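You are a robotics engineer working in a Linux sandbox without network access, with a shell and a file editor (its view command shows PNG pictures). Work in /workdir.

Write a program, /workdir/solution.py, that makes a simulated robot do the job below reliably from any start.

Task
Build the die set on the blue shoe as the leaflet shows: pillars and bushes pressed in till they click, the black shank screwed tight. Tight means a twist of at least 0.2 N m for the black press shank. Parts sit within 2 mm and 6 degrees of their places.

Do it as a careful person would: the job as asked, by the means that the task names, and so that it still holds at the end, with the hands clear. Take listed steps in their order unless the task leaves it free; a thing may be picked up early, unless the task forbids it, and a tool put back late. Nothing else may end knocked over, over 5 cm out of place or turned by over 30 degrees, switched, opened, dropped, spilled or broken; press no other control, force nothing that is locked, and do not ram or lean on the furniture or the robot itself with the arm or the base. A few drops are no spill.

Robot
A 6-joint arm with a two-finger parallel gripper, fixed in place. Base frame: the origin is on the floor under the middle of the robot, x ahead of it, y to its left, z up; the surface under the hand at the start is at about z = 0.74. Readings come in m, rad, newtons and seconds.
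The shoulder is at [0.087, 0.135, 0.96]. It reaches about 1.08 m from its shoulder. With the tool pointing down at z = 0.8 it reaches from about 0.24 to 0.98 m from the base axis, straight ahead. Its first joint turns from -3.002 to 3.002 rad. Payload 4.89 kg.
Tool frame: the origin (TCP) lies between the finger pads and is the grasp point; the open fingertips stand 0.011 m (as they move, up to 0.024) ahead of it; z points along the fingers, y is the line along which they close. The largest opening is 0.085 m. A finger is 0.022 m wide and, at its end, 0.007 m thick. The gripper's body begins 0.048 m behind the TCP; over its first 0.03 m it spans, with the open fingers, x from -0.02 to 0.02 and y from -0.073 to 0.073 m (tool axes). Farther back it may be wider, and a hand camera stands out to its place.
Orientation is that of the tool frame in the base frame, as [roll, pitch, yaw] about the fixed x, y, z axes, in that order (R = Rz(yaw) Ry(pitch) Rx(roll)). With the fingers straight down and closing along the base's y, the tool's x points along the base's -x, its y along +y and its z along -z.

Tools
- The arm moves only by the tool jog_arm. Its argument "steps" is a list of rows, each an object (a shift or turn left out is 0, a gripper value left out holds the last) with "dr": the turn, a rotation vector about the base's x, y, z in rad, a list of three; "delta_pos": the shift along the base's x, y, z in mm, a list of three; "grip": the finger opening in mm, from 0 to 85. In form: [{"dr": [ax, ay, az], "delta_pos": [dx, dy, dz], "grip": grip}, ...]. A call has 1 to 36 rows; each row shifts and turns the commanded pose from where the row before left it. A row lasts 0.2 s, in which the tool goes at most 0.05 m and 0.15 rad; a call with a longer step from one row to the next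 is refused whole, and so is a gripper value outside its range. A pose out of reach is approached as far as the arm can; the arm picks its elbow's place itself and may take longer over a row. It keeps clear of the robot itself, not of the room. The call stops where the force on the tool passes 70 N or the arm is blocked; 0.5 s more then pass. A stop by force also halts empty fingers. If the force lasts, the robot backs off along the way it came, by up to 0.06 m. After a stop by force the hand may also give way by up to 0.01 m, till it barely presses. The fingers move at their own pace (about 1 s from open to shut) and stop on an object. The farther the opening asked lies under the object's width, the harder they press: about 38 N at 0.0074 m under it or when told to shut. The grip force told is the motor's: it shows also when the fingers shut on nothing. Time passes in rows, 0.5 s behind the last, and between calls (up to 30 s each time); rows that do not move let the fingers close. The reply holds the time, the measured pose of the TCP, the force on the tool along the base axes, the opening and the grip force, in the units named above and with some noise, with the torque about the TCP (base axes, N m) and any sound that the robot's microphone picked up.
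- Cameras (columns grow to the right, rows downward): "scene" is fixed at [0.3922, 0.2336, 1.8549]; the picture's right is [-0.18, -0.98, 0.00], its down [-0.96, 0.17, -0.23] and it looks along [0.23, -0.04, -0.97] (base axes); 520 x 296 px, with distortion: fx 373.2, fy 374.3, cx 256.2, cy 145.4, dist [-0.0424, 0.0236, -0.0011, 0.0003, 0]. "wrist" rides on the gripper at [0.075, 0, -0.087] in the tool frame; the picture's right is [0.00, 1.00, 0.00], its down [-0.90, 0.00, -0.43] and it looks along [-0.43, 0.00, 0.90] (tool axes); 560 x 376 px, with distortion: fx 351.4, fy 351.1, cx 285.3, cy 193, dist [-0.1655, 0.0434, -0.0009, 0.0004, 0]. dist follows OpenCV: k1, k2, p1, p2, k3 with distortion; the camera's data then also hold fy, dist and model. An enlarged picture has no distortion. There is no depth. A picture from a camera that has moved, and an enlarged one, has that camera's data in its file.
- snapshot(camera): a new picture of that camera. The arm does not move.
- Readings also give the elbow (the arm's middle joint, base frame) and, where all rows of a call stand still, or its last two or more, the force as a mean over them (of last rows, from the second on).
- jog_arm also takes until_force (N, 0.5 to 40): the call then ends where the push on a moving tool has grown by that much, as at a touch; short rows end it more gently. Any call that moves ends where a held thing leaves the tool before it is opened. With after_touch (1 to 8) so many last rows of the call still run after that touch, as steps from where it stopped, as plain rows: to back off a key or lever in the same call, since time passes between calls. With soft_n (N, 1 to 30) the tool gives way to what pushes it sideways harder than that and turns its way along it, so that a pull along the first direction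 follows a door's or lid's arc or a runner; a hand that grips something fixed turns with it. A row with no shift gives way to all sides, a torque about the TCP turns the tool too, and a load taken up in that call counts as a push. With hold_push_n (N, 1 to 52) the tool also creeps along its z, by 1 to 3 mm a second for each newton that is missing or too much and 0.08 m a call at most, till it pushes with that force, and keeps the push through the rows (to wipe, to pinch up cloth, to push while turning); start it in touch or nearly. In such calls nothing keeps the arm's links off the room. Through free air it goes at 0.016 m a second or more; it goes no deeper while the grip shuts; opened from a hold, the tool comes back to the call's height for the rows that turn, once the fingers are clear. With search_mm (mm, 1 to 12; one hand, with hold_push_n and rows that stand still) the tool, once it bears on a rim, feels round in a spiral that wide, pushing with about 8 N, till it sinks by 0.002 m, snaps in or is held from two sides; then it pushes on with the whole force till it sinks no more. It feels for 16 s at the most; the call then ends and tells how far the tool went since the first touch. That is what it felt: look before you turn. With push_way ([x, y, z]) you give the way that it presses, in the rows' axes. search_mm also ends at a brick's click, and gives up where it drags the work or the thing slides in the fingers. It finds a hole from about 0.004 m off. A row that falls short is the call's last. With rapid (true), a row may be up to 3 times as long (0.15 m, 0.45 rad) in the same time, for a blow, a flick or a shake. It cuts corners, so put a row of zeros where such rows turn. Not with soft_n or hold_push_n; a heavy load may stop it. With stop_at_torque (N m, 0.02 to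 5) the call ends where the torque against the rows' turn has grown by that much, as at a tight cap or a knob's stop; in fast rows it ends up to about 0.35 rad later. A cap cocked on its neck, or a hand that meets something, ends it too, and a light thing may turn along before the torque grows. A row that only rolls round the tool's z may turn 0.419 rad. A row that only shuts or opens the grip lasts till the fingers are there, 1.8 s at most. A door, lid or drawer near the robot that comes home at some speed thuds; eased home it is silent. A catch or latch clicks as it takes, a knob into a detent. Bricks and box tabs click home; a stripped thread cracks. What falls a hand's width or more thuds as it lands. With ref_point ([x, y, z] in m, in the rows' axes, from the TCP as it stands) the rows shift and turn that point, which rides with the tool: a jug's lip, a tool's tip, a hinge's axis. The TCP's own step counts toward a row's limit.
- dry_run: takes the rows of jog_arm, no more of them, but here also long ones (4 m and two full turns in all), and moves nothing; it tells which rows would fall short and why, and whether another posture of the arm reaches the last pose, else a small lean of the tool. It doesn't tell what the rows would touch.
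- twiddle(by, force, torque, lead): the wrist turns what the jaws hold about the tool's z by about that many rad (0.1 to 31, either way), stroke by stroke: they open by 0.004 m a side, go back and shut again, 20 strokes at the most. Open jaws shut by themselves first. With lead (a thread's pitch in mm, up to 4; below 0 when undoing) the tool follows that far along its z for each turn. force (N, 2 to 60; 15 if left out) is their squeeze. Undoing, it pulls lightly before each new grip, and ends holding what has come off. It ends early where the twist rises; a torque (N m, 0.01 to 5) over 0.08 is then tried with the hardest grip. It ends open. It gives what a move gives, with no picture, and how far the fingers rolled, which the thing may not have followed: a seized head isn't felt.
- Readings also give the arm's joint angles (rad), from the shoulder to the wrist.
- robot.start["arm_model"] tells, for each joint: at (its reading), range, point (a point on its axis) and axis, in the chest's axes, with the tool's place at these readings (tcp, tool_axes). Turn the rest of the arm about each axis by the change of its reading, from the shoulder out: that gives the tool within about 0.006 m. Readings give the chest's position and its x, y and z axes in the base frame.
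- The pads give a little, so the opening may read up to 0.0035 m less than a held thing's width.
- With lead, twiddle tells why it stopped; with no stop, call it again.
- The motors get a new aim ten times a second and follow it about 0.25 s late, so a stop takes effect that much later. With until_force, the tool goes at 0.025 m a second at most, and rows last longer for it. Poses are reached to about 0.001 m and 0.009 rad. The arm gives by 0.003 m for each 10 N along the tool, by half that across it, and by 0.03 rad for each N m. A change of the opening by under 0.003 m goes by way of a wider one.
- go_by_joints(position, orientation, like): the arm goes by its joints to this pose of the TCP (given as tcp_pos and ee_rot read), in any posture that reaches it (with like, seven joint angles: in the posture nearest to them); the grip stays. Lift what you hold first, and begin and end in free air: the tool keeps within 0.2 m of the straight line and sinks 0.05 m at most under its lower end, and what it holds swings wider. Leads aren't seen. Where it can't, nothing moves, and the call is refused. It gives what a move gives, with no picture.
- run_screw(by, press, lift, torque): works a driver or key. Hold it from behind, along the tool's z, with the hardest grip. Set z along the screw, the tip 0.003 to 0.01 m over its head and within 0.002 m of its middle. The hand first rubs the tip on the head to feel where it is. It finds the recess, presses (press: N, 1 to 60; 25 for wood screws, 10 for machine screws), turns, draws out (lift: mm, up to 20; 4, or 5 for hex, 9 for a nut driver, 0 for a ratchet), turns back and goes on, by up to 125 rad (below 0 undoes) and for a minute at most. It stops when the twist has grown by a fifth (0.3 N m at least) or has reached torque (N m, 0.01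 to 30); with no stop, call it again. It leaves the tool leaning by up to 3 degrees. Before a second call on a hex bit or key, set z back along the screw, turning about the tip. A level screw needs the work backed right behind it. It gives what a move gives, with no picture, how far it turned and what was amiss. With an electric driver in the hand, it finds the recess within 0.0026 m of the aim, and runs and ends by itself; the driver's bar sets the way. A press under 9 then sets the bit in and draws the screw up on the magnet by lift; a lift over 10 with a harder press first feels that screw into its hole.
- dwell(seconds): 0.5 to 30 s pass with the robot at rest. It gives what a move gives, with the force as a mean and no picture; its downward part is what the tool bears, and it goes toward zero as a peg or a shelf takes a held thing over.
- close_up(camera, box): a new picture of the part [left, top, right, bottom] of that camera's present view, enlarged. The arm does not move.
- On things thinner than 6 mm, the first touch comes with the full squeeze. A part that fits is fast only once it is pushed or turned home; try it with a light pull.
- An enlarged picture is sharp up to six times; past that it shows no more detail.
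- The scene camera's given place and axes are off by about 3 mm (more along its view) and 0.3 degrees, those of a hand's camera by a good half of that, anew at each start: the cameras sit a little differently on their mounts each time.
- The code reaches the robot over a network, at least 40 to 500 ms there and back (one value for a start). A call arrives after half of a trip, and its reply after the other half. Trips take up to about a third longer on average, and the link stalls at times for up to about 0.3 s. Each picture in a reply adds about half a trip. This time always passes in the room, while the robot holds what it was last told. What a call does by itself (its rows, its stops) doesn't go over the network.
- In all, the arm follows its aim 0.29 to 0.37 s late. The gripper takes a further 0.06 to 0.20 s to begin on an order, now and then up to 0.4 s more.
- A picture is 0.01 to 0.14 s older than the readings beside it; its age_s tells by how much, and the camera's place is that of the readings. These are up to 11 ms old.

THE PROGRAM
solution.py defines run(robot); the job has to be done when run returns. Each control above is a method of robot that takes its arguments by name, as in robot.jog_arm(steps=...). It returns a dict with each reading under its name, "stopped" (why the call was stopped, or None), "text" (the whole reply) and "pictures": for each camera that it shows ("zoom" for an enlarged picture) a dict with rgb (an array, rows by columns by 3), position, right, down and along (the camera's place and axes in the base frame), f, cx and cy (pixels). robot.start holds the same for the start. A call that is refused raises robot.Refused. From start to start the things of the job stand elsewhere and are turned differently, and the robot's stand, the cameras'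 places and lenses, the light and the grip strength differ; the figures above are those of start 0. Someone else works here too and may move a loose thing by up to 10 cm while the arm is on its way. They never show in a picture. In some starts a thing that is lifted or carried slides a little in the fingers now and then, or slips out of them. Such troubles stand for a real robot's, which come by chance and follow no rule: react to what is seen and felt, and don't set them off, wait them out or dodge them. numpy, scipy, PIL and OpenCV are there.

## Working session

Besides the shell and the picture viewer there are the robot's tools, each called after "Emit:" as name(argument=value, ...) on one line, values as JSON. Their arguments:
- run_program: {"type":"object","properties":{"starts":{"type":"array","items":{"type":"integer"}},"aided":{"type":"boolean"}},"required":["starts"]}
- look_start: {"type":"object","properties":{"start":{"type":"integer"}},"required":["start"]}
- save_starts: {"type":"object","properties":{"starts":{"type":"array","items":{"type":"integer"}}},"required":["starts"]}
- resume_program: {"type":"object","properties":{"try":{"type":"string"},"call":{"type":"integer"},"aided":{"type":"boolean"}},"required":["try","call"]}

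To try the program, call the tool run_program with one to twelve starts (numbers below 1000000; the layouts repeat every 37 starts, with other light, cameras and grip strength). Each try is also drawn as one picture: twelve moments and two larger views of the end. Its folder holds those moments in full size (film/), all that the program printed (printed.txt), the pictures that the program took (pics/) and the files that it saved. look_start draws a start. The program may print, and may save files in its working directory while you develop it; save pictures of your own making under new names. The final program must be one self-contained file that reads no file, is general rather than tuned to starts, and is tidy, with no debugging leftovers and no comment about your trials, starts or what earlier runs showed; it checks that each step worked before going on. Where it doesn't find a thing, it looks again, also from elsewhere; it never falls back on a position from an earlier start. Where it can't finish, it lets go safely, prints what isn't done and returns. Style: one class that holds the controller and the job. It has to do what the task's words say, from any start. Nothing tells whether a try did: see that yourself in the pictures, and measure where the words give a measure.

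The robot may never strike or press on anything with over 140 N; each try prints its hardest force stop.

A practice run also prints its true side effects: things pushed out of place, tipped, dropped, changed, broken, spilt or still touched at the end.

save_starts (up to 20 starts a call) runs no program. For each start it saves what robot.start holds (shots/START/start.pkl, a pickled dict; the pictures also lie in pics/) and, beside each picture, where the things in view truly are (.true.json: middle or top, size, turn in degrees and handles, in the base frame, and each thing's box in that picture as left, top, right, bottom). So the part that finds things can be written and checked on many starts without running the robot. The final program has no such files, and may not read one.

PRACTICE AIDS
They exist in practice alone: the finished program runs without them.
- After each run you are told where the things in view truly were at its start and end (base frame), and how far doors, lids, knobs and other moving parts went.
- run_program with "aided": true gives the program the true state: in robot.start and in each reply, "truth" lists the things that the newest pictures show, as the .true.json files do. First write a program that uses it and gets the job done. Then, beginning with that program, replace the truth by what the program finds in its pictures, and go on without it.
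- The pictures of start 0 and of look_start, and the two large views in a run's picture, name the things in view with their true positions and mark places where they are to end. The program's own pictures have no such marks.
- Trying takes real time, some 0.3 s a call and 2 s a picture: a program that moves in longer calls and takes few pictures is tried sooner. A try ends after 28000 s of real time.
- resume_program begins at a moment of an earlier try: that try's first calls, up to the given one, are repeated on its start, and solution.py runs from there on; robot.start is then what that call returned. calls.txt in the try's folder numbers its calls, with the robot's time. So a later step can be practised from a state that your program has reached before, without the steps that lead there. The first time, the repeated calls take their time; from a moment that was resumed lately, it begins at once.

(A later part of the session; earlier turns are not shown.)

Emit:
run_program(starts=[0,5])

```text
start 0: the program crashed; ended at 5 s after 2 calls; force stops 0; side effects: none; picture: runs/008_start0/film.png
truly, at the start (base frame, m): blue die shoe middle [0.595, 0.167, 0.751], turned -104.0 degrees; steel dowel middle [0.81, 0.384, 0.772], turned -66.0 degrees; steel dowel middle [0.828, 0.344, 0.772], turned -66.0 degrees; black die plate middle [0.756, 0.198, 0.747], turned 11.0 degrees; brass stripper plate middle [0.484, 0.395, 0.746], turned 42.0 degrees; aluminium top shoe middle [0.562, -0.197, 0.749], turned 115.0 degrees; round die insert middle [0.825, -0.078, 0.747], turned -104.0 degrees; green die spring middle [0.444, 0.497, 0.765], turned -54.0 degrees; headed punch middle [0.472, 0.042, 0.765], turned 124.0 degrees; round die insert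 middle [0.675, -0.21, 0.747], turned -166.0 degrees; green die spring middle [0.572, 0.561, 0.765], turned -50.0 degrees; headed punch middle [0.852, -0.153, 0.765], turned -177.0 degrees; guide pillar middle [0.773, 0.468, 0.806], turned -66.0 degrees; guide pillar middle [0.792, 0.426, 0.806], turned -66.0 degrees; bronze guide bush middle [0.575, 0.024, 0.753], turned 80.0 degrees; bronze guide bush middle [0.83, -0.296, 0.753], turned 168.0 degrees
truly, at the end (base frame, m): blue die shoe middle [0.595, 0.167, 0.751], turned -104.0 degrees; steel dowel middle [0.81, 0.384, 0.772], turned -66.0 degrees; steel dowel middle [0.828, 0.344, 0.772], turned -66.0 degrees; black die plate middle [0.756, 0.198, 0.747], turned 11.0 degrees; brass stripper plate middle [0.484, 0.395, 0.746], turned 42.0 degrees; aluminium top shoe middle [0.562, -0.197, 0.749], turned 115.0 degrees; round die insert middle [0.825, -0.078, 0.747], turned -104.0 degrees; green die spring middle [0.444, 0.497, 0.765], turned -54.0 degrees; headed punch middle [0.472, 0.042, 0.765], turned 124.0 degrees; round die insert middle [0.675, -0.21, 0.747], turned -166.0 degrees; green die spring middle [0.572, 0.561, 0.765], turned -50.0 degrees; headed punch middle [0.852, -0.153, 0.765], turned -177.0 degrees; guide pillar middle [0.773, 0.468, 0.806], turned -66.0 degrees; guide pillar middle [0.792, 0.426, 0.806], turned -66.0 degrees; bronze guide bush middle [0.575, 0.024, 0.753], turned 80.0 degrees; bronze guide bush middle [0.83, -0.296, 0.753], turned 168.0 degrees
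Traceback (most recent call last):
  File "solution.py", line 1442, in run
    DieSetBuilder(robot).run()
    ~~~~~~~~~~~~~~~~~~~~~~~~^^
  File "solution.py", line 1396, in run
    self.survey()
    ~~~~~~~~~~~^^
  File "solution.py", line 939, in survey
    views, shoe = self.tour(), self.parts[0]
                  ~~~~~~~~~^^
  File "solution.py", line 934, in tour
    views.append(self.look())
                 ~~~~~~~~~^^
  File "solution.py", line 612, in look
    return self.view_of(self.read(self.robot.snapshot(camera='wrist'))['pictures']['wrist'])
                        ~~~~~~~~~^^^^^^^^^^^^^^^^^^^^^^^^^^^^^^^^^^^^^
  File "solution.py", line 438, in read
    self.tool = pose(reply['tcp_pos'], Rotation.from_euler('xyz', reply['ee_rot']).as_matrix())
                     ~~~~~^^^^^^^^^^^
KeyError: 'tcp_pos'

start 5: the program crashed; ended at 5 s after 2 calls; force stops 0; side effects: none; picture: runs/008_start5/film.png
truly, at the start (base frame, m): blue die shoe middle [0.647, -0.066, 0.751], turned 23.0 degrees; steel dowel middle [0.877, 0.12, 0.772], turned -77.0 degrees; steel dowel middle [0.887, 0.078, 0.772], turned -77.0 degrees; black die plate middle [0.858, -0.048, 0.747], turned 65.0 degrees; brass stripper plate middle [0.649, 0.293, 0.746], turned 123.0 degrees; aluminium top shoe middle [0.675, -0.274, 0.749], turned -88.0 degrees; round die insert middle [0.793, -0.17, 0.747], turned 109.0 degrees; green die spring middle [0.858, 0.286, 0.765], turned -86.0 degrees; headed punch middle [0.679, -0.404, 0.765], turned -33.0 degrees; round die insert middle [0.632, -0.414, 0.747], turned -173.0 degrees; green die spring middle [0.737, 0.192, 0.765], turned 141.0 degrees; headed punch middle [0.494, -0.222, 0.765], turned 17.0 degrees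; guide pillar middle [0.856, 0.21, 0.806], turned -77.0 degrees; guide pillar middle [0.866, 0.165, 0.806], turned -77.0 degrees; bronze guide bush middle [0.907, -0.325, 0.753], turned -147.0 degrees; bronze guide bush middle [0.556, -0.399, 0.753], turned 149.0 degrees
truly, at the end (base frame, m): blue die shoe middle [0.647, -0.066, 0.751], turned 23.0 degrees; black die plate middle [0.858, -0.048, 0.747], turned 65.0 degrees; brass stripper plate middle [0.649, 0.293, 0.746], turned 123.0 degrees; aluminium top shoe middle [0.675, -0.274, 0.749], turned -88.0 degrees; green die spring middle [0.858, 0.286, 0.765], turned -86.0 degrees; headed punch middle [0.679, -0.404, 0.765], turned -33.0 degrees; round die insert middle [0.632, -0.414, 0.747], turned -173.0 degrees; green die spring middle [0.737, 0.192, 0.765], turned 141.0 degrees; headed punch middle [0.494, -0.222, 0.765], turned 17.0 degrees; guide pillar middle [0.856, 0.21, 0.806], turned -77.0 degrees; guide pillar middle [0.866, 0.165, 0.806], turned -77.0 degrees; bronze guide bush middle [0.907, -0.325, 0.753], turned -147.0 degrees; bronze guide bush middle [0.556, -0.399, 0.753], turned 149.0 degrees; black press shank middle [0.697, -0.201, 0.784], turned 57.0 degrees
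Traceback (most recent call last):
  File "solution.py", line 1442, in run
    DieSetBuilder(robot).run()
    ~~~~~~~~~~~~~~~~~~~~~~~~^^
  File "solution.py", line 1396, in run
    self.survey()
    ~~~~~~~~~~~^^
  File "solution.py", line 939, in survey
    views, shoe = self.tour(), self.parts[0]
                  ~~~~~~~~~^^
  File "solution.py", line 934, in tour
    views.append(self.look())
                 ~~~~~~~~~^^
  File "solution.py", line 612, in look
    return self.view_of(self.read(self.robot.snapshot(camera='wrist'))['pictures']['wrist'])
                        ~~~~~~~~~^^^^^^^^^^^^^^^^^^^^^^^^^^^^^^^^^^^^^
  File "solution.py", line 438, in read
    self.tool = pose(reply['tcp_pos'], Rotation.from_euler('xyz', reply['ee_rot']).as_matrix())
                     ~~~~~^^^^^^^^^^^
KeyError: 'tcp_pos'
```

```bash
cd /workdir && ls && wc -l src/*.py && cat src/a_head.py src/b_models.py src/c_geom.py
```

```text
__pycache__
dev.py
lg
lib0.py
mk
mos.py
mount0.npy
off.py
old
pics
runs
shots
solution.py
src
start0
t1.py
t2.py
t3.py
t4.py
t5.py
t6.py
t7.py
t8.py
t9.py
v
vis.py
   20 src/a_head.py
   51 src/b_models.py
  297 src/c_geom.py
  406 src/d_class.py
  214 src/e_survey.py
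  415 src/f_job.py
   27 src/x_collect.py
  125 src/x_exp.py
   35 src/y_debug.py
    4 src/z_tail.py
 1594 total
"""Builds the die set on the blue shoe, in the order of its leaflet.

Parts are found by matching edge models to the hand camera's pictures, measured again before each
grasp and in the fingers, seated by feel and checked by eye. Lengths are in metres unless marked mm.
"""
from functools import cache
from itertools import product
from types import SimpleNamespace as Record

import cv2
import numpy as np
from scipy.ndimage import minimum_filter1d
from scipy.spatial.transform import Rotation

MM = 0.001
UP = np.array([0.0, 0.0, 1.0])
TABLE = 0.74
STILL = {'delta_pos': [0, 0, 0]}
BLOCKED = 100.0


# Shapes in mm, each standing on z = 0. A turned part has an outline of (radius, z) corners and the
# rims of its bore; a plate has a size, a corner radius and holes (x, y, radius, chamfer).
PILLAR_HOLES = ((-66, 0), (66, 0))
DOWEL_HOLES = ((-34, -14), (34, 14))
PUNCH_HOLES = ((-14, 0), (14, 0))
SHAPES = {
    'pillar': dict(outline=((7, 0), (8, 1), (8, 111), (7, 112))),
    'dowel': dict(outline=((4.2, 0), (5, 0.8), (5, 43.2), (4.2, 44))),
    'insert': dict(outline=((7.1, 0), (8, 0.9), (8, 13.1), (7.1, 14)), bore=(4.2, 0.6)),
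    'spring': dict(outline=((15.9, 0), (15.9, 48)), bore=(8.6, 0)),
    'bush': dict(outline=((10, 0), (11, 1), (11, 17), (14.5, 17), (14.5, 25.8), (13.9, 26.4)), bore=(8.3, 0.6)),
    'punch': dict(outline=((3.5, 0), (4, 0.5), (4, 43), (6.4, 43), (6.4, 49.6), (6, 50))),
    'shank': dict(outline=((4, 0), (4, 9.5), (22, 9.5), (22, 14.3), (21, 15.3), (12.5, 15.3), (12.5, 51.5),
                           (10.7, 53.3))),
    'shoe': dict(size=(180, 90, 22), corner=6, holes=[(*p, 8.2, 1) for p in PILLAR_HOLES]
                 + [(*p, 5.2, 0.9) for p in DOWEL_HOLES] + [(*p, 5, 0.9) for p in PUNCH_HOLES]),
    'die': dict(size=(90, 50, 14), corner=3, holes=[(*p, 5.4, 1) for p in DOWEL_HOLES]
                + [(*p, 8.3, 0.9) for p in PUNCH_HOLES]),
    'stripper': dict(size=(90, 50, 12), corner=3, holes=[(*p, 5.4, 1) for p in DOWEL_HOLES]
                     + [(*p, 4.4, 0.9) for p in PUNCH_HOLES]),
    'top': dict(size=(172, 50, 18), corner=6, holes=[(*p, 11.2, 1) for p in PILLAR_HOLES]
                + [(*p, 6.8, 0.6) for p in PUNCH_HOLES] + [(0, 0, 4, 0.9)]),
    'rack': dict(size=(190, 60, 28), corner=3, holes=[]),
    'block': dict(size=(160, 60, 28), corner=3, holes=[]),
}
PLATES = tuple(kind for kind, shape in SHAPES.items() if 'size' in shape)
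REVERSIBLE = ('pillar', 'dowel', 'insert', 'spring')
STANDS = ('rack', 'block')

# The leaflet's steps. In mm on the carrier: the height of the seated part's foot, that of the rim it
# has to pass, and that of the face which the fingers must stay above; then the part's width between
# the fingers and the height above its foot at which their tips hold it.
STEPS = {kind: Record(carrier=carrier, spots=spots, clicks=kind in ('pillar', 'bush'), **{
    name: size * MM for name, size in zip(('level', 'rim', 'face', 'width', 'hold'), sizes)})
    for kind, carrier, spots, *sizes in (
        ('pillar', 'shoe', PILLAR_HOLES, 4, 22, 22, 16, 82),
        ('dowel', 'shoe', DOWEL_HOLES, 10, 22, 22, 10, 27),
        ('die', 'shoe', ((0, 0),), 22, 54, 22, 50, 3),
        ('insert', 'shoe', PUNCH_HOLES, 22, 36, 36, 16, 7.5),
        ('stripper', 'shoe', ((0, 0),), 36, 54, 22, 50, 3),
        ('spring', 'shoe', PILLAR_HOLES, 22, 116, 22, 32, 28),
        ('bush', 'top', PILLAR_HOLES, 1, 18, 18, 29, 18.5),
        ('top', 'shoe', ((0, 0),), 72, 116, 22, 50, 3),
        ('punch', 'top', PUNCH_HOLES, -32, 18, 18, 13, 42),
        ('shank', 'top', ((0, 0),), 8.5, 18, 18, 25, 26))}
PITCH_MM = 1.25
TIGHT = 0.2

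# The stretch of bench that is searched: its corner, the size of a cell, and the cells along x and y.
CORNER, CELL, CELLS = np.array([0.32, -0.76]), 1.5 * MM, (560, 960)


def turn(vector):
    return Rotation.from_rotvec(vector).as_matrix()


def turn_of(matrix):
    return Rotation.from_matrix(matrix).as_rotvec()


def unit(vectors):
    return vectors / np.maximum(np.linalg.norm(vectors, axis=-1, keepdims=True), 1e-12)


def pose(position=(0, 0, 0), rotation=np.eye(3)):
    matrix = np.eye(4)
    matrix[:3, :3], matrix[:3, 3] = rotation, position
    return matrix


def upright(x, y, z, yaw=0.0):
    return pose((x, y, z), turn(UP * yaw))


def inverse(frame):
    return pose(-frame[:3, 3] @ frame[:3, :3], frame[:3, :3].T)


def raised(frame, rise):
    return pose(UP * rise) @ frame


def backed(tool, distance):
    return tool @ pose(-UP * distance)


def angle_between(first, second):
    return np.arccos(np.clip((np.sum(first[:3, :3] * second[:3, :3]) - 1) / 2, -1, 1))


def wrap(angle, period=2 * np.pi):
    return (angle + period / 2) % period - period / 2


def yaw_of(frame):
    return np.arctan2(frame[1, 0], frame[0, 0])


def apply(frame, points):
    return np.asarray(points, float) @ frame[:3, :3].T + frame[:3, 3]


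@cache
def solids(kind):
    """A shape as cylinders (radius, None, z0, z1) and boxes (half length, half width, z0, z1)."""
    shape = SHAPES[kind]
    if kind in PLATES:
        length, width, height = np.array(shape['size']) * MM
        return [(length / 2, width / 2, 0.0, height)]
    corners = np.array(shape['outline']) * MM
    return [(max(a[0], b[0]), None, a[1], b[1]) for a, b in zip(corners, corners[1:]) if b[1] > a[1]]


def height_of(kind):
    return max(solid[3] for solid in solids(kind))


def radius_of(kind):
    return max(np.hypot(solid[0], solid[1] or 0) for solid in solids(kind))


def skin(pieces, spacing):
    """Points on the surfaces of solids."""
    found = []
    for a, b, z0, z1 in pieces:
        halves = np.array([a, b or a, (z1 - z0) / 2])
        grid = np.array(list(product(*[np.linspace(-1, 1, int(np.ceil(2 * half / spacing)) + 1) for half in halves])))
        grid = grid[np.abs(grid).max(1) == 1]
        if b is None:
            grid[:, :2] = unit(grid[:, :2]) * np.abs(grid[:, :2]).max(1, keepdims=True)
        found.append(grid * halves + UP * (z0 + z1) / 2)
    return np.vstack(found)


@cache
def skin_of(kind):
    return skin(solids(kind), 8 * MM)


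def rests(kind):
    """The frames in which a shape can rest on a level surface, the upright one first."""
    if kind in PLATES:
        return [np.eye(4)]
    volumes, middles = np.array([(a * a * (z1 - z0), (z0 + z1) / 2) for a, _, z0, z1 in solids(kind)]).T
    centre = np.average(middles, weights=volumes)
    radius, z = np.array(SHAPES[kind]['outline']).T * MM
    tilts = np.radians(np.arange(0, 180.1, 0.5))
    heights = (np.outer(np.sin(tilts), radius) - np.outer(np.cos(tilts), z - centre)).max(1)
    stable = (heights <= minimum_filter1d(heights, 9)) & ((tilts < 1.6) | (kind not in REVERSIBLE))
    return [pose(UP * height, turn((0, tilt, 0))) @ pose(-UP * centre)
            for tilt, height in zip(tilts[stable], heights[stable])]


def distance_to(bodies, points):
    """Signed distance of each point from the nearest of the bodies, given as (frame, solids)."""
    nearest = np.full(points.shape[:-1], 1.0)
    for frame, pieces in bodies:
        x, y, z = np.moveaxis((points - frame[:3, 3]) @ frame[:3, :3], -1, 0)
        for a, b, z0, z1 in pieces:
            gaps = [np.hypot(x, y) - a] if b is None else [np.abs(x) - a, np.abs(y) - b]
            gaps = np.array(gaps + [np.maximum(z0 - z, z - z1)])
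            nearest = np.minimum(nearest, np.linalg.norm(np.maximum(gaps, 0), axis=0) + np.minimum(gaps.max(0), 0))
    return nearest


def hidden(bodies, points, eye, grow):
    """Which of the points the bodies, widened by grow, hide from the eye."""
    result = np.zeros(len(points), bool)
    for frame, pieces in bodies:
        start = (points - frame[:3, 3]) @ frame[:3, :3]
        way = (eye - points) @ frame[:3, :3] + 1e-12
        for a, b, z0, z1 in pieces:
            if z1 - z0 <= -2 * grow:
                continue
            slabs = [(2, z0 - grow, z1 + grow)]
            enter, leave = np.zeros(len(points)), np.ones(len(points))
            if b is None:
                square = (way[:, :2] ** 2).sum(1)
                middle = -(start[:, :2] * way[:, :2]).sum(1) / square
                half = middle ** 2 - ((start[:, :2] ** 2).sum(1) - (a + grow) ** 2) / square
                half = np.sqrt(np.maximum(half, 0))
                enter, leave = np.maximum(enter, middle - half), np.minimum(leave, middle + half)
            else:
                slabs += [(0, -a - grow, a + grow), (1, -b - grow, b + grow)]
            for axis, low, high in slabs:
                ends = (np.array([[low], [high]]) - start[:, axis]) / way[:, axis]
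                enter, leave = np.maximum(enter, ends.min(0)), np.minimum(leave, ends.max(0))
            result |= leave > enter
    return result


def ring(x, y, z, radius, spacing):
    """Points, tangents and outward normals of a level circle."""
    angles = np.linspace(0, 2 * np.pi, max(12, int(2 * np.pi * radius / spacing)), endpoint=False)
    outward = np.c_[np.cos(angles), np.sin(angles), 0 * angles]
    return (x, y, z) + radius * outward, np.cross(UP, outward), outward


def border(half_length, half_width, z, corner, spacing):
    """Points, tangents and outward normals along the straight sides of a level rectangle."""
    points, normals = [], []
    for axis, across, along in ((0, half_length, half_width), (1, half_width, half_length)):
        for side in (-1, 1):
            steps = np.linspace(corner - along, along - corner, max(3, int(2 * (along - corner) / spacing)))
            normal = np.eye(3)[axis] * side
            points.append(normal * across + np.outer(steps, np.eye(3)[1 - axis]) + UP * z)
            normals.append(np.tile(normal, (len(steps), 1)))
    normals = np.vstack(normals)
    return np.vstack(points), np.cross(UP, normals), normals


def edges(kind, eye, spacing, fine):
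    """Points and tangents of the edges that a shape shows to an eye in its own frame.

    Only a fine model tells the two edges of a chamfer apart.
    """
    shape, height, found = SHAPES[kind], height_of(kind), []

    def add(points, tangents, *normals):
        facing = np.max([(unit(eye - points) * normal).sum(1) for normal in normals], axis=0) > 0.03
        found.append((points[facing], tangents[facing]))

    if kind in PLATES:
        half_length, half_width, _, _ = solids(kind)[0]
        for z, face in ((height, UP), (0.0, -UP)):
            points, tangents, outward = border(half_length, half_width, z, shape['corner'] * MM, 2 * spacing)
            add(points, tangents, outward, face)
        holes = np.array(shape['holes']).reshape(-1, 4) * MM
    else:
        corners = np.array(((0, 0), *shape['outline'], (0, shape['outline'][-1][1]))) * MM
        for before, (radius, z), after in zip(corners, corners[1:], corners[2:]):
            sides = np.array([(radius, z) - before, after - (radius, z)])
            if not fine and np.linalg.norm(sides, axis=1).min() < 1.6 * MM and abs(sides[:, 0]).min() > 0:
                continue
            points, tangents, outward = ring(0, 0, z, radius, spacing)
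            add(points, tangents, *[outward * dz - UP * dr for dr, dz in unit(sides)])
            if sides[1, 0] == 0 and np.hypot(*eye[:2]) > 1.3 * radius:
                levels = np.arange(z + spacing / 2, after[1], spacing)
                for sign in (-1, 1):
                    angle = np.arctan2(eye[1], eye[0]) + sign * np.arccos(radius / np.hypot(*eye[:2]))
                    line = radius * np.array([np.cos(angle), np.sin(angle), 0]) + np.outer(levels, UP)
                    found.append((line, np.tile(UP, (len(line), 1))))
        holes = np.array([(0, 0, *shape['bore'])] if 'bore' in shape else []).reshape(-1, 4) * MM
    points, tangents = (np.vstack(column) for column in zip(*found))
    shown = ~hidden([(np.eye(4), solids(kind))], points, eye, -0.4 * MM)
    found = [(points[shown], tangents[shown])]
    for x, y, radius, chamfer in holes:
        for z, face in ((height, UP), (0.0, -UP)):
            add(*ring(x, y, z, radius + (chamfer if fine else chamfer / 2), spacing)[:2], face)
            if fine and chamfer:
                points, tangents, outward = ring(x, y, z - face[2] * chamfer, radius, spacing)
                add(points, tangents, np.where(((eye - points) @ face > 0)[:, None], unit(face - outward), 0))
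    return tuple(np.vstack(column) for column in zip(*found))


def thin_edges(image, blur):
    """Strength (0 to 1) and normal angle of the colour edges of an image, one pixel wide."""
    smooth = cv2.GaussianBlur(image, (0, 0), blur)
    gx, gy = (cv2.Sobel(smooth, cv2.CV_32F, *order, scale=1 / 8) for order in ((1, 0), (0, 1)))
    xx, yy, xy = (gx * gx).mean(2), (gy * gy).mean(2), (gx * gy).mean(2)
    size = np.sqrt((xx + yy + np.hypot(xx - yy, 2 * xy)) / 2)
    angle = np.arctan2(2 * xy, xx - yy) / 2
    v, u = np.indices(size.shape, dtype=np.float32)
    for sign in (-1, 1):
        beside = cv2.remap(size, u + sign * np.cos(angle), v + sign * np.sin(angle), cv2.INTER_LINEAR)
        u_peak = size >= beside if sign < 0 else u_peak & (size > beside)
    return np.where(u_peak, edge_strength(size), 0).astype(np.float32), angle


def edge_strength(slope):
    return slope ** 2 / (slope ** 2 + 0.025 ** 2)


def edge_channels(strength, angle, slack):
    """For each of eight normal directions, how well an edge within slack pixels fits it."""
    channels = []
    for k in range(8):
        layer = strength * np.clip((np.cos(2 * angle - k * np.pi / 4) - 0.55) / 0.35, 0, 1).astype(np.float32)
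        spread = layer
        for radius in range(1, int(2 * slack) + 1):
            disc = cv2.getStructuringElement(cv2.MORPH_ELLIPSE, (2 * radius + 1,) * 2)
            spread = np.maximum(spread, cv2.dilate(layer, disc) * np.float32(np.exp(-0.5 * (radius / slack) ** 2)))
        channels.append(spread)
    return (np.array(channels) * 255).astype(np.uint8)


def channel_of(normals):
    return np.round(np.arctan2(normals[:, 1], normals[:, 0]) / (np.pi / 8)).astype(int) % 8


def cheapest(options, surcharge):
    """Of (cost, option) pairs, the option whose cost plus surcharge is least, and that sum."""
    best, least = None, BLOCKED
    for cost, option in sorted(options, key=lambda pair: pair[0]):
        if cost >= least - 0.05:
            break
        total = cost + surcharge(option)
        if total < least:
            best, least = option, total
    return best, least


def tool_rotation(yaw, lean=0.0):
    """Fingers down and leaning towards the heading yaw, with the camera on the side they lean from."""
    return turn(UP * yaw) @ turn((0, -lean, 0)) @ np.diag([-1.0, 1.0, -1.0])


def tilt_of(tool):
    return np.arccos(np.clip(-tool[2, 2], -1, 1))


def fingertip(opening):
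    """How far the fingertips stand ahead of the tool's origin."""
    return np.interp(opening / MM, (0, 16, 30, 50, 70, 85), (23.9, 24.2, 23.5, 20.8, 16.2, 11)) * MM


def lowest_tip(tool, opening):
    return tool[2, 3] + tool[2, 2] * fingertip(opening) - abs(tool[2, 0]) * 11 * MM


def hand_bodies(tool, opening):
    """The hand as boxes and cylinders: ten of the fingers, then its body, its camera and the wrist."""
    tip, half, boxes = fingertip(opening) / MM, opening / MM / 2, []
    for side in (-1, 1):
        boxes += [(0, side * (half + 3.5), 11, 3.5, tip - 38, tip), (0, side * (half + 10), 8, 3.5, tip - 38, tip - 6),
                  (0, side * (half + 8), 19.5, 8, -60, tip - 38), (0, side * (half + 22), 14, 10, -70, tip - 42),
                  (0, side * 48, 14, 20, -100, -58)]
    boxes += [(0, 0, 20, 30, -110, -48), (80, 0, 16, 14, -124, -90), (52, 0, 16, 6, -135, -108),
              (-42, 0, 13, 16, -126, -88)]
    bodies = [(tool @ pose((x * MM, y * MM, 0)), [tuple(np.array(box) * MM)]) for x, y, *box in boxes]
    return bodies + [(tool, [(39 * MM, None, -200 * MM, -105 * MM), (50 * MM, None, -300 * MM, -190 * MM)])]


@cache
def hand_points(opening_mm):
    """Points on the hand in the tool's frame, densest on the fingertips, and a margin for each."""
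    points, margins = [], []
    for index, (frame, pieces) in enumerate(hand_bodies(np.eye(4), opening_mm * MM)):
        spacing, margin = (6, 0) if index in (0, 1, 5, 6) else (12, 2) if index < 14 else (25, 5)
        points.append(apply(frame, skin(pieces, spacing * MM)))
        margins += [margin * MM] * len(points[-1])
    return np.vstack(points), np.array(margins)


def in_fingers(kind, x, z, pitch):
    """The frame, in the tool's, of a part whose holding point lies at x, z between the pads."""
    return pose((x, 0, z), tool_rotation(0, pitch).T) @ pose(-UP * STEPS[kind].hold)
```

```bash
cd /workdir && cat src/d_class.py
```

```text
class Setback(Exception):
    """A step did not work out; the message says what was seen or felt."""


class DieSetBuilder:
    """Holds the arm's controller, what is known of the bench, and the job.

    A part's frame is given in that of what carries it: the tool, another part or (carrier None) the
    room. It is None while the part's place isn't known.
    """

    def __init__(self, robot):
        self.robot = robot
        self.clicked = False
        self.read(robot.start)
        self.aim = self.tool
        self.home = self.tool
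        model = robot.start['arm_model']
        joints, axes = np.array(model['point']), np.array(model['axis'])
        links = np.linalg.norm(np.cross(np.diff(joints, axis=0), axes[1]), axis=1)
        self.arm = Record(base=joints[0] + robot.start['chest position'], offset=(joints[6] - joints[0]) @ axes[1],
                          upper=links[2], fore=links[3], hand=(model['tcp'] - joints[5]) @ axes[6],
                          wrist=np.linalg.norm(np.cross(joints[6] - joints[5], axes[6])))
        self.mountings = []
        self.mount_error = np.zeros(6)
        self.lens = self.view_of(robot.start['pictures']['wrist'])
        kinds = ['shoe', *STANDS] + [kind for kind, step in STEPS.items() for _ in step.spots]
        self.parts = [Record(number=number, kind=kind, frame=None, carrier=None) for number, kind in enumerate(kinds)]
        self.held = None
        self.clutter = np.zeros(CELLS)
        self.doubted = []
        self.surveys = 0
        self.calibrated = False

    # ---------------------------------------------------------------- what is where

    def root_of(self, part):
        return part if part.carrier is None else self.root_of(part.carrier)

    def family(self, part):
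        """A part and all that has been seated on it."""
        return [part] + [member for other in self.parts if other.carrier is part for member in self.family(other)]

    def offset_of(self, member, part):
        return np.eye(4) if member is part else self.offset_of(member.carrier, part) @ member.frame

    def frame_of(self, part):
        root = self.root_of(part)
        return (self.tool if root is self.held else np.eye(4)) @ root.frame @ self.offset_of(part, root)

    def resting(self):
        """The parts that are known to stand somewhere on the bench."""
        return [part for part in self.parts
                if self.root_of(part).frame is not None and self.root_of(part) is not self.held]

    def bodies(self, parts):
        return [(self.frame_of(part), solids(part.kind)) for part in parts]

    def load(self, tool):
        """The kinds and frames of what the hand holds, were it at this pose."""
        return [(member.kind, tool @ self.held.frame @ self.offset_of(member, self.held))
                for member in (self.family(self.held) if self.held else ())]

    # ---------------------------------------------------------------- moving

    def read(self, reply):
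        self.reply = reply  #D
        self.tool = pose(reply['tcp_pos'], Rotation.from_euler('xyz', reply['ee_rot']).as_matrix())
        self.force = np.array(reply.get('mean force', reply['force']))
        self.opening = reply['opening']
        self.clicked |= 'heard' in reply['text'] and ('snap' in reply['text'] or 'click' in reply['text'])
        return reply

    def posture(self, tool):
        """The arm's heading for a pose of the tool, whether it gets there, and points along its last links."""
        arm = self.arm
        wrist = tool[:3, 3] - arm.hand * tool[:3, 2] - arm.base
        heading = np.arctan2(wrist[1], wrist[0]) - np.arcsin(min(1.0, arm.offset / np.hypot(*wrist[:2])))
        across = np.array([-np.sin(heading), np.cos(heading), 0])
        link = unit(np.cross(tool[:3, 2], across))
        joint = wrist - arm.wrist * link
        end = joint - arm.offset * across
        stretch = np.linalg.norm(end)
        along = (arm.upper ** 2 - arm.fore ** 2 + stretch ** 2) / (2 * stretch)
        elbow = (end * along + np.cross(end, across) * np.sqrt(max(arm.upper ** 2 - along ** 2, 0))) / stretch
        spine = [np.linspace(*ends) for ends in ((wrist, joint, 4), (joint + 0.02 * across, end, 6), (end, elbow, 12))]
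        roll = np.arctan2(tool[:3, 1] @ link, -tool[:3, 0] @ link)
        return Record(heading=heading, spine=np.vstack(spine) + arm.base,
                      reached=0.25 < stretch < arm.upper + arm.fore - 0.008 and abs(roll) < 2.88)

    def path(self, start, end, step):
        """Poses along the straight way from start to end, rolling the way that the last joint can."""
        yaws = []
        for tool in (start, end):
            heading = self.posture(tool).heading
            yaws.append(heading + wrap(np.arctan2(-tool[0, 1], tool[1, 1]) - heading))
        first, last = (turn(-UP * yaw) @ tool[:3, :3] for yaw, tool in zip(yaws, (start, end)))
        tilt, shift, roll = turn_of(last @ first.T), end[:3, 3] - start[:3, 3], yaws[1] - yaws[0]
        count = int(np.ceil(max(np.linalg.norm(shift) / step, (abs(roll) + np.linalg.norm(tilt)) / 0.145, 1)))
        return [pose(start[:3, 3] + share * shift, turn(UP * (yaws[0] + share * roll)) @ turn(share * tilt) @ first)
                for share in np.arange(1, count + 1) / count]

    def jog(self, rows, **options):
        """Runs rows as they are. Where the call may have moved the aim, it is taken from the readings."""
        reply = self.read(self.robot.jog_arm(steps=rows, **options))
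        if reply['stopped'] or 'hold_push_n' in options:
            self.aim = raised(self.tool, -self.force[2] * 0.3 * MM)
        return reply

    def glide(self, *goals, step=0.045, grip=None, rest=0, **options):
        """Moves through the goals in straight lines and tells whether it got there unhindered."""
        rows = []
        for goal in goals:
            for following in self.path(self.aim, goal, step):
                rows.append({'delta_pos': ((following[:3, 3] - self.aim[:3, 3]) / MM).tolist(),
                             'dr': turn_of(following[:3, :3] @ self.aim[:3, :3].T).tolist()})
                self.aim = following
        rows += [STILL] * rest
        if grip is not None:
            rows[0] = dict(rows[0], grip=grip / MM)
        return not any(self.jog(rows[k:k + 36], **options)['stopped'] for k in range(0, len(rows), 36))

    def set_grip(self, opening):
        self.jog([{'grip': min(opening / MM, 85)}])

    def push_down(self, force, **options):
        self.jog([STILL] * 8, hold_push_n=force, push_way=[0, 0, -1], **options)

    def settle(self, goal, point=(0, 0, 0), within=0.35 * MM):
        """Corrects the aim till a point that rides with the tool is where it would be at the goal."""
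        for _ in range(4):
            miss = apply(goal, point) - apply(self.tool, point)
            twist = turn_of(goal[:3, :3] @ self.tool[:3, :3].T)
            if np.hypot(*miss[:2]) < within and abs(miss[2]) < 0.8 * MM and np.linalg.norm(twist) < 0.006:
                break
            twist *= np.linalg.norm(twist) > 0.004
            shift = np.clip(miss - np.cross(twist, self.tool[:3, :3] @ point), -3 * MM, 3 * MM)
            self.glide(pose(self.aim[:3, 3] + 0.8 * shift, turn(0.8 * twist) @ self.aim[:3, :3]))

    def crowding(self, points, margins, scale, parts, target=None):
        """A cost for how near points come to the parts and to the clutter. It is BLOCKED where they touch
        the bench or a part; the target may be approached freely."""
        bottoms = points[:, 2] - margins - TABLE
        cost = BLOCKED * (bottoms.min() < 0.7 * MM)
        for part in parts:
            frame = self.frame_of(part)
            extent = np.hypot(radius_of(part.kind), height_of(part.kind)) + 4 * scale
            near = ((points - frame[:3, 3]) ** 2).sum(1) < (extent + margins) ** 2
            if near.any():
                gap = (distance_to([(frame, solids(part.kind))], points[near]) - margins[near]).min()
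                cost += BLOCKED * (gap < 0.7 * MM) + np.exp(-max(gap, 0) / scale) * (self.root_of(part) is not target)
        cells = np.clip((points[:, :2] - CORNER) / CELL, 0, np.subtract(CELLS, 1)).astype(int)
        return cost + 10 * np.sqrt(np.mean(bottoms < self.clutter[tuple(cells.T)]))

    def hazard(self, tool, opening, scale=6 * MM, target=None, loaded=False):
        """The cost of having the arm at a pose, with what it holds if loaded."""
        posture = self.posture(tool)
        if not posture.reached:
            return BLOCKED
        points, margins = hand_points(round(opening / MM))
        cargo = [apply(frame, skin_of(kind)) for kind, frame in self.load(tool) if loaded]
        points = np.vstack([posture.spine, apply(tool, points), *cargo])
        margins = np.r_[np.full(len(posture.spine), 0.05), margins]
        return self.crowding(points, np.pad(margins, (0, len(points) - len(margins))), scale, self.resting(), target)

    def lifted(self, tool, level, straight):
        """A pose taken straight up, or back along the fingers, till hand and load are this high over the bench."""
        points = [apply(tool, hand_points(0)[0])] + [apply(frame, skin_of(kind)) for kind, frame in self.load(tool)]
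        rise = max(0.0, TABLE + level - np.vstack(points)[:, 2].min())
        return raised(tool, rise) if straight else backed(tool, -rise / tool[2, 2])

    def travel(self, goal, grip=None):
        """Goes to a pose by the lowest of several routes that keeps clear of things."""
        routes = [(0.0, [goal])] if np.linalg.norm(goal[:3, 3] - self.aim[:3, 3]) < 0.09 else []
        for level, straight, inward in product((0.07, 0.1, 0.15, 0.2), (True, False), (False, True)):
            ends = [self.lifted(tool, level, straight) for tool in (self.aim, goal)]
            inner = [pose((min(0.0, 0.78 - tool[0, 3]), 0, 0)) @ tool for tool in ends if inward]
            if (straight or max(map(tilt_of, ends)) > 0.1) and (not inward or max(tool[0, 3] for tool in ends) > 0.8):
                routes.append((8 * level + 0.2 * inward + 0.1 * straight, [ends[0], *inner, ends[1], goal]))

        def risk(route):
            poses = [tool for ends in zip([self.aim] + route, route) for tool in self.path(*ends, 0.025)]
            costs = [self.hazard(tool, max(self.opening, grip or 0), 10 * MM, loaded=True) for tool in poses[:-1]]
            return min(sum(min(cost, 30) for cost in costs), 80 + sum(costs) / 1000)
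        route, cost = cheapest(routes, risk)
        self.note('travel', len(route), cost, quiet=cost < 4)  #D
        if not self.glide(*[tool for tool, before in zip(route, [None] + route)
                            if before is None or not np.allclose(tool, before)], grip=grip, rest=1):
            self.say('hindered')  #D
            raise Setback('the arm was stopped on its way')

    # ---------------------------------------------------------------- seeing

    def view_of(self, picture):
        """A picture with its camera. The camera's place is steadier than one reading, so it sets the tool's."""
        axes = Rotation.from_matrix(np.c_[picture['right'], picture['down'], picture['along']]).as_matrix()
        frame = pose(picture['position'], axes)
        self.mountings.append(inverse(self.tool) @ frame)
        mean = np.mean(self.mountings, axis=0)
        self.mounting = pose(mean[:3, 3], Rotation.from_matrix(mean[:3, :3]).as_matrix())
        self.tool = frame @ inverse(self.mounting)
        return Record(frame=frame, centre=np.array([picture['cx'], picture['cy']]), dist=picture.get('dist'),
                      focal=np.array([picture['f'], picture.get('fy', picture['f'])]),
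                      rgb=picture['rgb'],  #D
                      image=np.log(picture['rgb'].astype(np.float32) + 25), size=np.array(picture['rgb'].shape[1::-1]),
                      fingers=hand_bodies(self.tool, self.opening)[:10], cache={},
                      load=[(frame, solids(kind)) for kind, frame in self.load(self.tool)] if self.mountings[1:] else [])

    def camera(self, view):
        return view.frame @ pose(self.mount_error[:3], turn(self.mount_error[3:]))

    def project(self, view, points):
        camera = self.camera(view)
        local = (points - camera[:3, 3]) @ camera[:3, :3]
        flat = local[..., :2] / np.maximum(local[..., 2:], 1e-3)
        if view.dist is not None:
            k1, k2, p1, p2, k3 = view.dist
            x, y = flat[..., 0], flat[..., 1]
            r2 = np.minimum(x * x + y * y, 2)
            gain = 1 + r2 * (k1 + r2 * (k2 + r2 * k3))
            flat = np.stack([x * gain + 2 * p1 * x * y + p2 * (r2 + 2 * x * x),
                             y * gain + p1 * (r2 + 2 * y * y) + 2 * p2 * x * y], -1)
        return flat * view.focal + view.centre

    def foresee(self, tool, points):
        """Where points would lie in the hand camera's picture."""
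        self.lens.frame = tool @ self.mounting
        return self.project(self.lens, points)

    def look(self, part=None, margin=0.0):
        """A picture from the hand camera, enlarged round a part if one is given."""
        if part is not None:
            points = apply(self.frame_of(part), skin_of(part.kind))
            pixels = np.vstack([self.foresee(self.tool, points + margin * axis) for axis in (*np.eye(3), *-np.eye(3))])
            size = self.lens.size
            pixels = np.clip(pixels, 0, size)
            share = np.clip((np.ptp(pixels, axis=0) / size).max(), 1 / 5, 1)
            corner = np.clip((pixels.min(0) + pixels.max(0) - share * size) / 2, 0, (1 - share) * size)
            if share < 0.9:
                box = [*corner.tolist(), *(corner + share * size).tolist()]
                return self.view_of(self.read(self.robot.close_up(camera='wrist', box=box))['pictures']['zoom'])
        return self.view_of(self.read(self.robot.snapshot(camera='wrist'))['pictures']['wrist'])

    def sights(self, views, part, members=None):
        """Each member of a part's family in each view, with its place on the part and what may hide it."""
        family, found = self.family(part), []
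        for view, member in product(views, members or family):
            others = self.bodies([other for other in self.resting() + family * (part is self.held) if other is not member])
            found.append(Record(view=view, kind=member.kind, offset=self.offset_of(member, part),
                                others=others + view.load * (part is not self.held)))
        return found

    def outline(self, sight, frame):
        """The edges that a sight should show: on the shape, in the picture, and their normals there."""
        view = sight.view
        eye = self.camera(view)[:3, 3]
        scale = np.linalg.norm(eye - apply(frame, UP * height_of(sight.kind))) / view.focal[0]
        local, tangents = edges(sight.kind, apply(inverse(frame), eye), max(4 * scale, 0.8 * MM), scale < 0.42 * MM)
        points = apply(frame, local)
        pixels = self.project(view, points)
        shown = (pixels > 3).all(1) & (pixels < view.size - 4).all(1)
        if shown.any():
            shown &= ~hidden(view.fingers, points, eye, 0.6 * MM) & ~hidden(sight.others, points, eye, -0.3 * MM)
        along = unit(self.project(view, apply(frame, local + 1e-4 * tangents)) - pixels)
        return Record(local=local[shown], pixels=pixels[shown], normals=along[shown, ::-1] * (-1, 1), scale=scale)

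    def edges_near(self, view, outline, reach):
        """Offsets and strengths of the picture's edges along the normals of an outline."""
        steps = np.arange(-reach - 1.5, reach + 1.6, 0.5)
        if 'smooth' not in view.cache:
            view.cache['smooth'] = cv2.GaussianBlur(view.image, (0, 0), 0.6)
        profile = 0
        for side in (-1.5, 0, 1.5):
            spots = outline.pixels + side * outline.normals[:, ::-1] * (1, -1)
            spots = (spots[:, None] + steps[:, None] * outline.normals[:, None]).astype(np.float32)
            profile = profile + cv2.remap(view.cache['smooth'], spots, None, cv2.INTER_LINEAR,
                                          borderMode=cv2.BORDER_REPLICATE) / 3
        slope = np.sqrt(((profile[:, 2:] - profile[:, :-2]) ** 2).mean(2))
        before, here, after = slope[:, :-2], slope[:, 1:-1], slope[:, 2:]
        peak = (here >= before) & (here > after)
        offsets = steps[2:-2] + 0.25 * (before - after) / np.minimum(before - 2 * here + after, -1e-9) * peak
        return offsets, edge_strength(here) * peak

    def motions(self, sight, place, values, outline):
        """How the points of an outline move in the picture with each of the values that place a part."""
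        return np.stack([self.project(sight.view, apply(place(values + axis * 1e-5) @ sight.offset, outline.local))
                         - outline.pixels for axis in np.eye(len(values))], -1) / 1e-5

    def search(self, sights, place, values, spans, slack):
        """The values within spans for which place(values) puts the most edges where the pictures have them."""
        grids = [np.arange(-round(span / step), round(span / step) + 1) * step for span, step in spans]
        trials = np.stack(np.meshgrid(*grids, indexing='ij'), -1).reshape(-1, len(grids))
        total = -1e-3 * np.linalg.norm(trials, axis=1)
        for sight in sights:
            view, outline = sight.view, self.outline(sight, place(values) @ sight.offset)
            pixels = float(np.clip(round(2 * slack / outline.scale) / 2, 1, 4))
            if pixels not in view.cache:
                view.cache[pixels] = edge_channels(*thin_edges(view.image, 0.8), pixels)
            for start, moves, channel in zip(outline.pixels, self.motions(sight, place, values, outline),
                                             channel_of(outline.normals)):
                u, v = np.clip(np.rint(start + trials @ moves.T), 0, view.size - 1).astype(int).T
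                total += view.cache[pixels][channel, v, u]
        return values + trials[total.argmax()]

    def polish(self, sights, place, values, spread, widths=(2.5, 1.5, 1.0, 0.8)):
        """Refines values by least squares on the nearest edges. Gives them, and how well the edges match,
        less half of what chance would give."""
        first, prior, quality = values, np.diag(1 / np.square(spread)), 0.0
        for width in widths:
            rows = []
            for sight in sights:
                outline = self.outline(sight, place(values) @ sight.offset)
                if len(outline.local):
                    rows.append((*self.edges_near(sight.view, outline, max(np.ceil(2.5 * width), 8)),
                                 (self.motions(sight, place, values, outline) * outline.normals[..., None]).sum(1)))
            if sum(len(row[0]) for row in rows) < 12:
                return values, 0.0
            offsets, strengths, motions = (np.vstack(column) for column in zip(*rows))
            change = np.zeros(len(values))
            for _ in range(6):
                miss = offsets - (motions @ change)[:, None]
                weights = strengths * np.exp(-0.5 * (miss / width) ** 2)
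                support = weights.sum(1) + 1e-9
                trust = 0.2 * support / (support + 0.15)
                change = np.linalg.solve(motions.T @ (motions * trust[:, None]) + prior, prior @ (first - values)
                                         + motions.T @ (trust * (weights * offsets).sum(1) / support))
            values = values + change
            before, here, after = ((strengths * np.exp(-0.5 * ((miss - shift) / 1.2) ** 2)).max(1).mean()
                                   for shift in (-5, 0, 5))
            quality = here - (before + after) / 4
        return values, quality

    def slider(self, part, frame):
        """Places a part by shifts along x, y and z and a turn about the vertical through its middle."""
        middle = apply(frame, UP * height_of(part.kind) / 2)
        return lambda values: pose(middle + values[:3], turn(UP * values[3])) @ pose(-middle) @ frame

    def measure(self, part, views, play):
        """Measures a part that stands within play of where it is thought to be; gives its frame and quality."""
        frame, sights = self.frame_of(part), self.sights(views, part)
        swing = (part.kind in PLATES or abs(frame[2, 2]) < 0.99) / max(radius_of(part.kind), height_of(part.kind) / 2)
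        place, values = self.slider(part, frame), np.zeros(4)
        for span, slack in ((play, max(play / 8, 0.5 * MM)), (1.2 * MM, 0.3 * MM)):
            spans = [(span, slack), (span, slack), (0, 1), (span * swing, slack * (swing or 1))]
            values = self.search(sights, place, values, spans, slack)
        values, quality = self.polish(sights, place, values, (MM, MM, 1e-6, MM * swing + 1e-6))
        self.note('measure', part.kind, values / MM, quality, views=views, sights=sights, frame=place(values))  #D
        return place(values), quality

    def viewpoint(self, target, distance, rotation):
        return pose(target - rotation @ apply(self.mounting, UP * distance), rotation)

    def go_to_see(self, part, handy=None, unlike=None):
        """Goes to a pose from which a part shows well: the handy one if that will do, and on another side
        than the pose unlike."""
        frame = self.frame_of(part)
        points = self.plan_view(part, pose(rotation=frame[:3, :3]))[0] + frame[:3, 3]
        points = points[::len(points) // 100 + 1]
        centre, size = points.mean(0), np.linalg.norm(np.ptp(points, axis=0))
        others, heading = self.bodies(self.resting()), np.arctan2(centre[1], centre[0])
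        options = [] if handy is None else [(0.0, handy)]
        for yaw, lean, farther, aside in product(np.arange(-3, 4) * np.pi / 4, (0, 0.3, 0.6), (0, 0.06, 0.12),
                                                 (0, -0.4, 0.4) if self.held else (0,)):
            rotation, distance = tool_rotation(heading + yaw, lean), 0.19 + size / 4 + farther
            tool = self.viewpoint(centre + aside * distance * rotation[:, 1], distance, rotation)
            detour = angle_between(tool, self.aim if handy is None else handy)
            options.append((0.4 + 0.15 * detour + lean + 5 * farther + abs(aside), tool))

        def drawback(tool):
            cost = self.hazard(tool, self.opening, 10 * MM, loaded=True)
            if cost < BLOCKED:
                pixels = self.foresee(tool, points)
                screens = hand_bodies(tool, self.opening)[:10] + [(at, solids(kind)) for kind, at in self.load(tool)]
                lost = hidden(others + screens, points, self.lens.frame[:3, 3], -0.5 * MM)
                cost += 8 * max(0, np.mean(lost | (pixels < 10).any(1) | (pixels > self.lens.size - 10).any(1)) - 0.3)
            return cost + 3 * (unlike is not None and angle_between(tool, unlike) < 0.6)
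        tool = cheapest(options, drawback)[0]
        if tool is None:
            raise Setback(f'there is no place from which to look at the {part.kind}')
        self.travel(tool)

    def calibrate(self, shoe):
        """Finds how the hand camera sits on its mount from pictures of the shoe taken from several sides."""
        centre = apply(shoe.frame, UP * height_of('shoe'))
        heading, views = np.arctan2(centre[1], centre[0]), []
        for yaw, lean, nearest in ((-1.5, 0, 0.22), (0, 0.4, 0.3), (0, -0.25, 0.24), (0, 0, 0.2), (1.5, 0, 0.22),
                                   (2.4, 0, 0.22)):
            rotation = tool_rotation(heading + yaw, lean)
            tool, cost = cheapest([(10 * farther, self.viewpoint(centre, nearest + farther, rotation))
                                   for farther in (0, 0.03, 0.06, 0.1)], lambda tool: self.hazard(tool, 0, 10 * MM))
            if cost < 2:
                self.travel(tool)
                views.append(self.look(shoe, 8 * MM))
        slide = self.slider(shoe, shoe.frame)

        def place(values):
            self.mount_error = values[4:]
            return slide(values[:4])
        sights = self.sights(views, shoe)
        values, quality = self.polish(sights, place, np.zeros(10), [3 * MM, 3 * MM, 1e-6, 0.02] + [3 * MM] * 3 + [0.005] * 3,
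                                      (12, 10, 8, 6, 4, 3, 2, 1.5, 1, 0.8, 0.8))
        self.calibrated = len(views) >= 3 and quality > 0.4
        shoe.frame = place(values * self.calibrated)
        self.note('calibrated', values / MM, quality, shoe.frame[:3, 3] / MM, np.degrees(yaw_of(shoe.frame)), len(views), views=views, sights=sights, frame=shoe.frame)  #D
```

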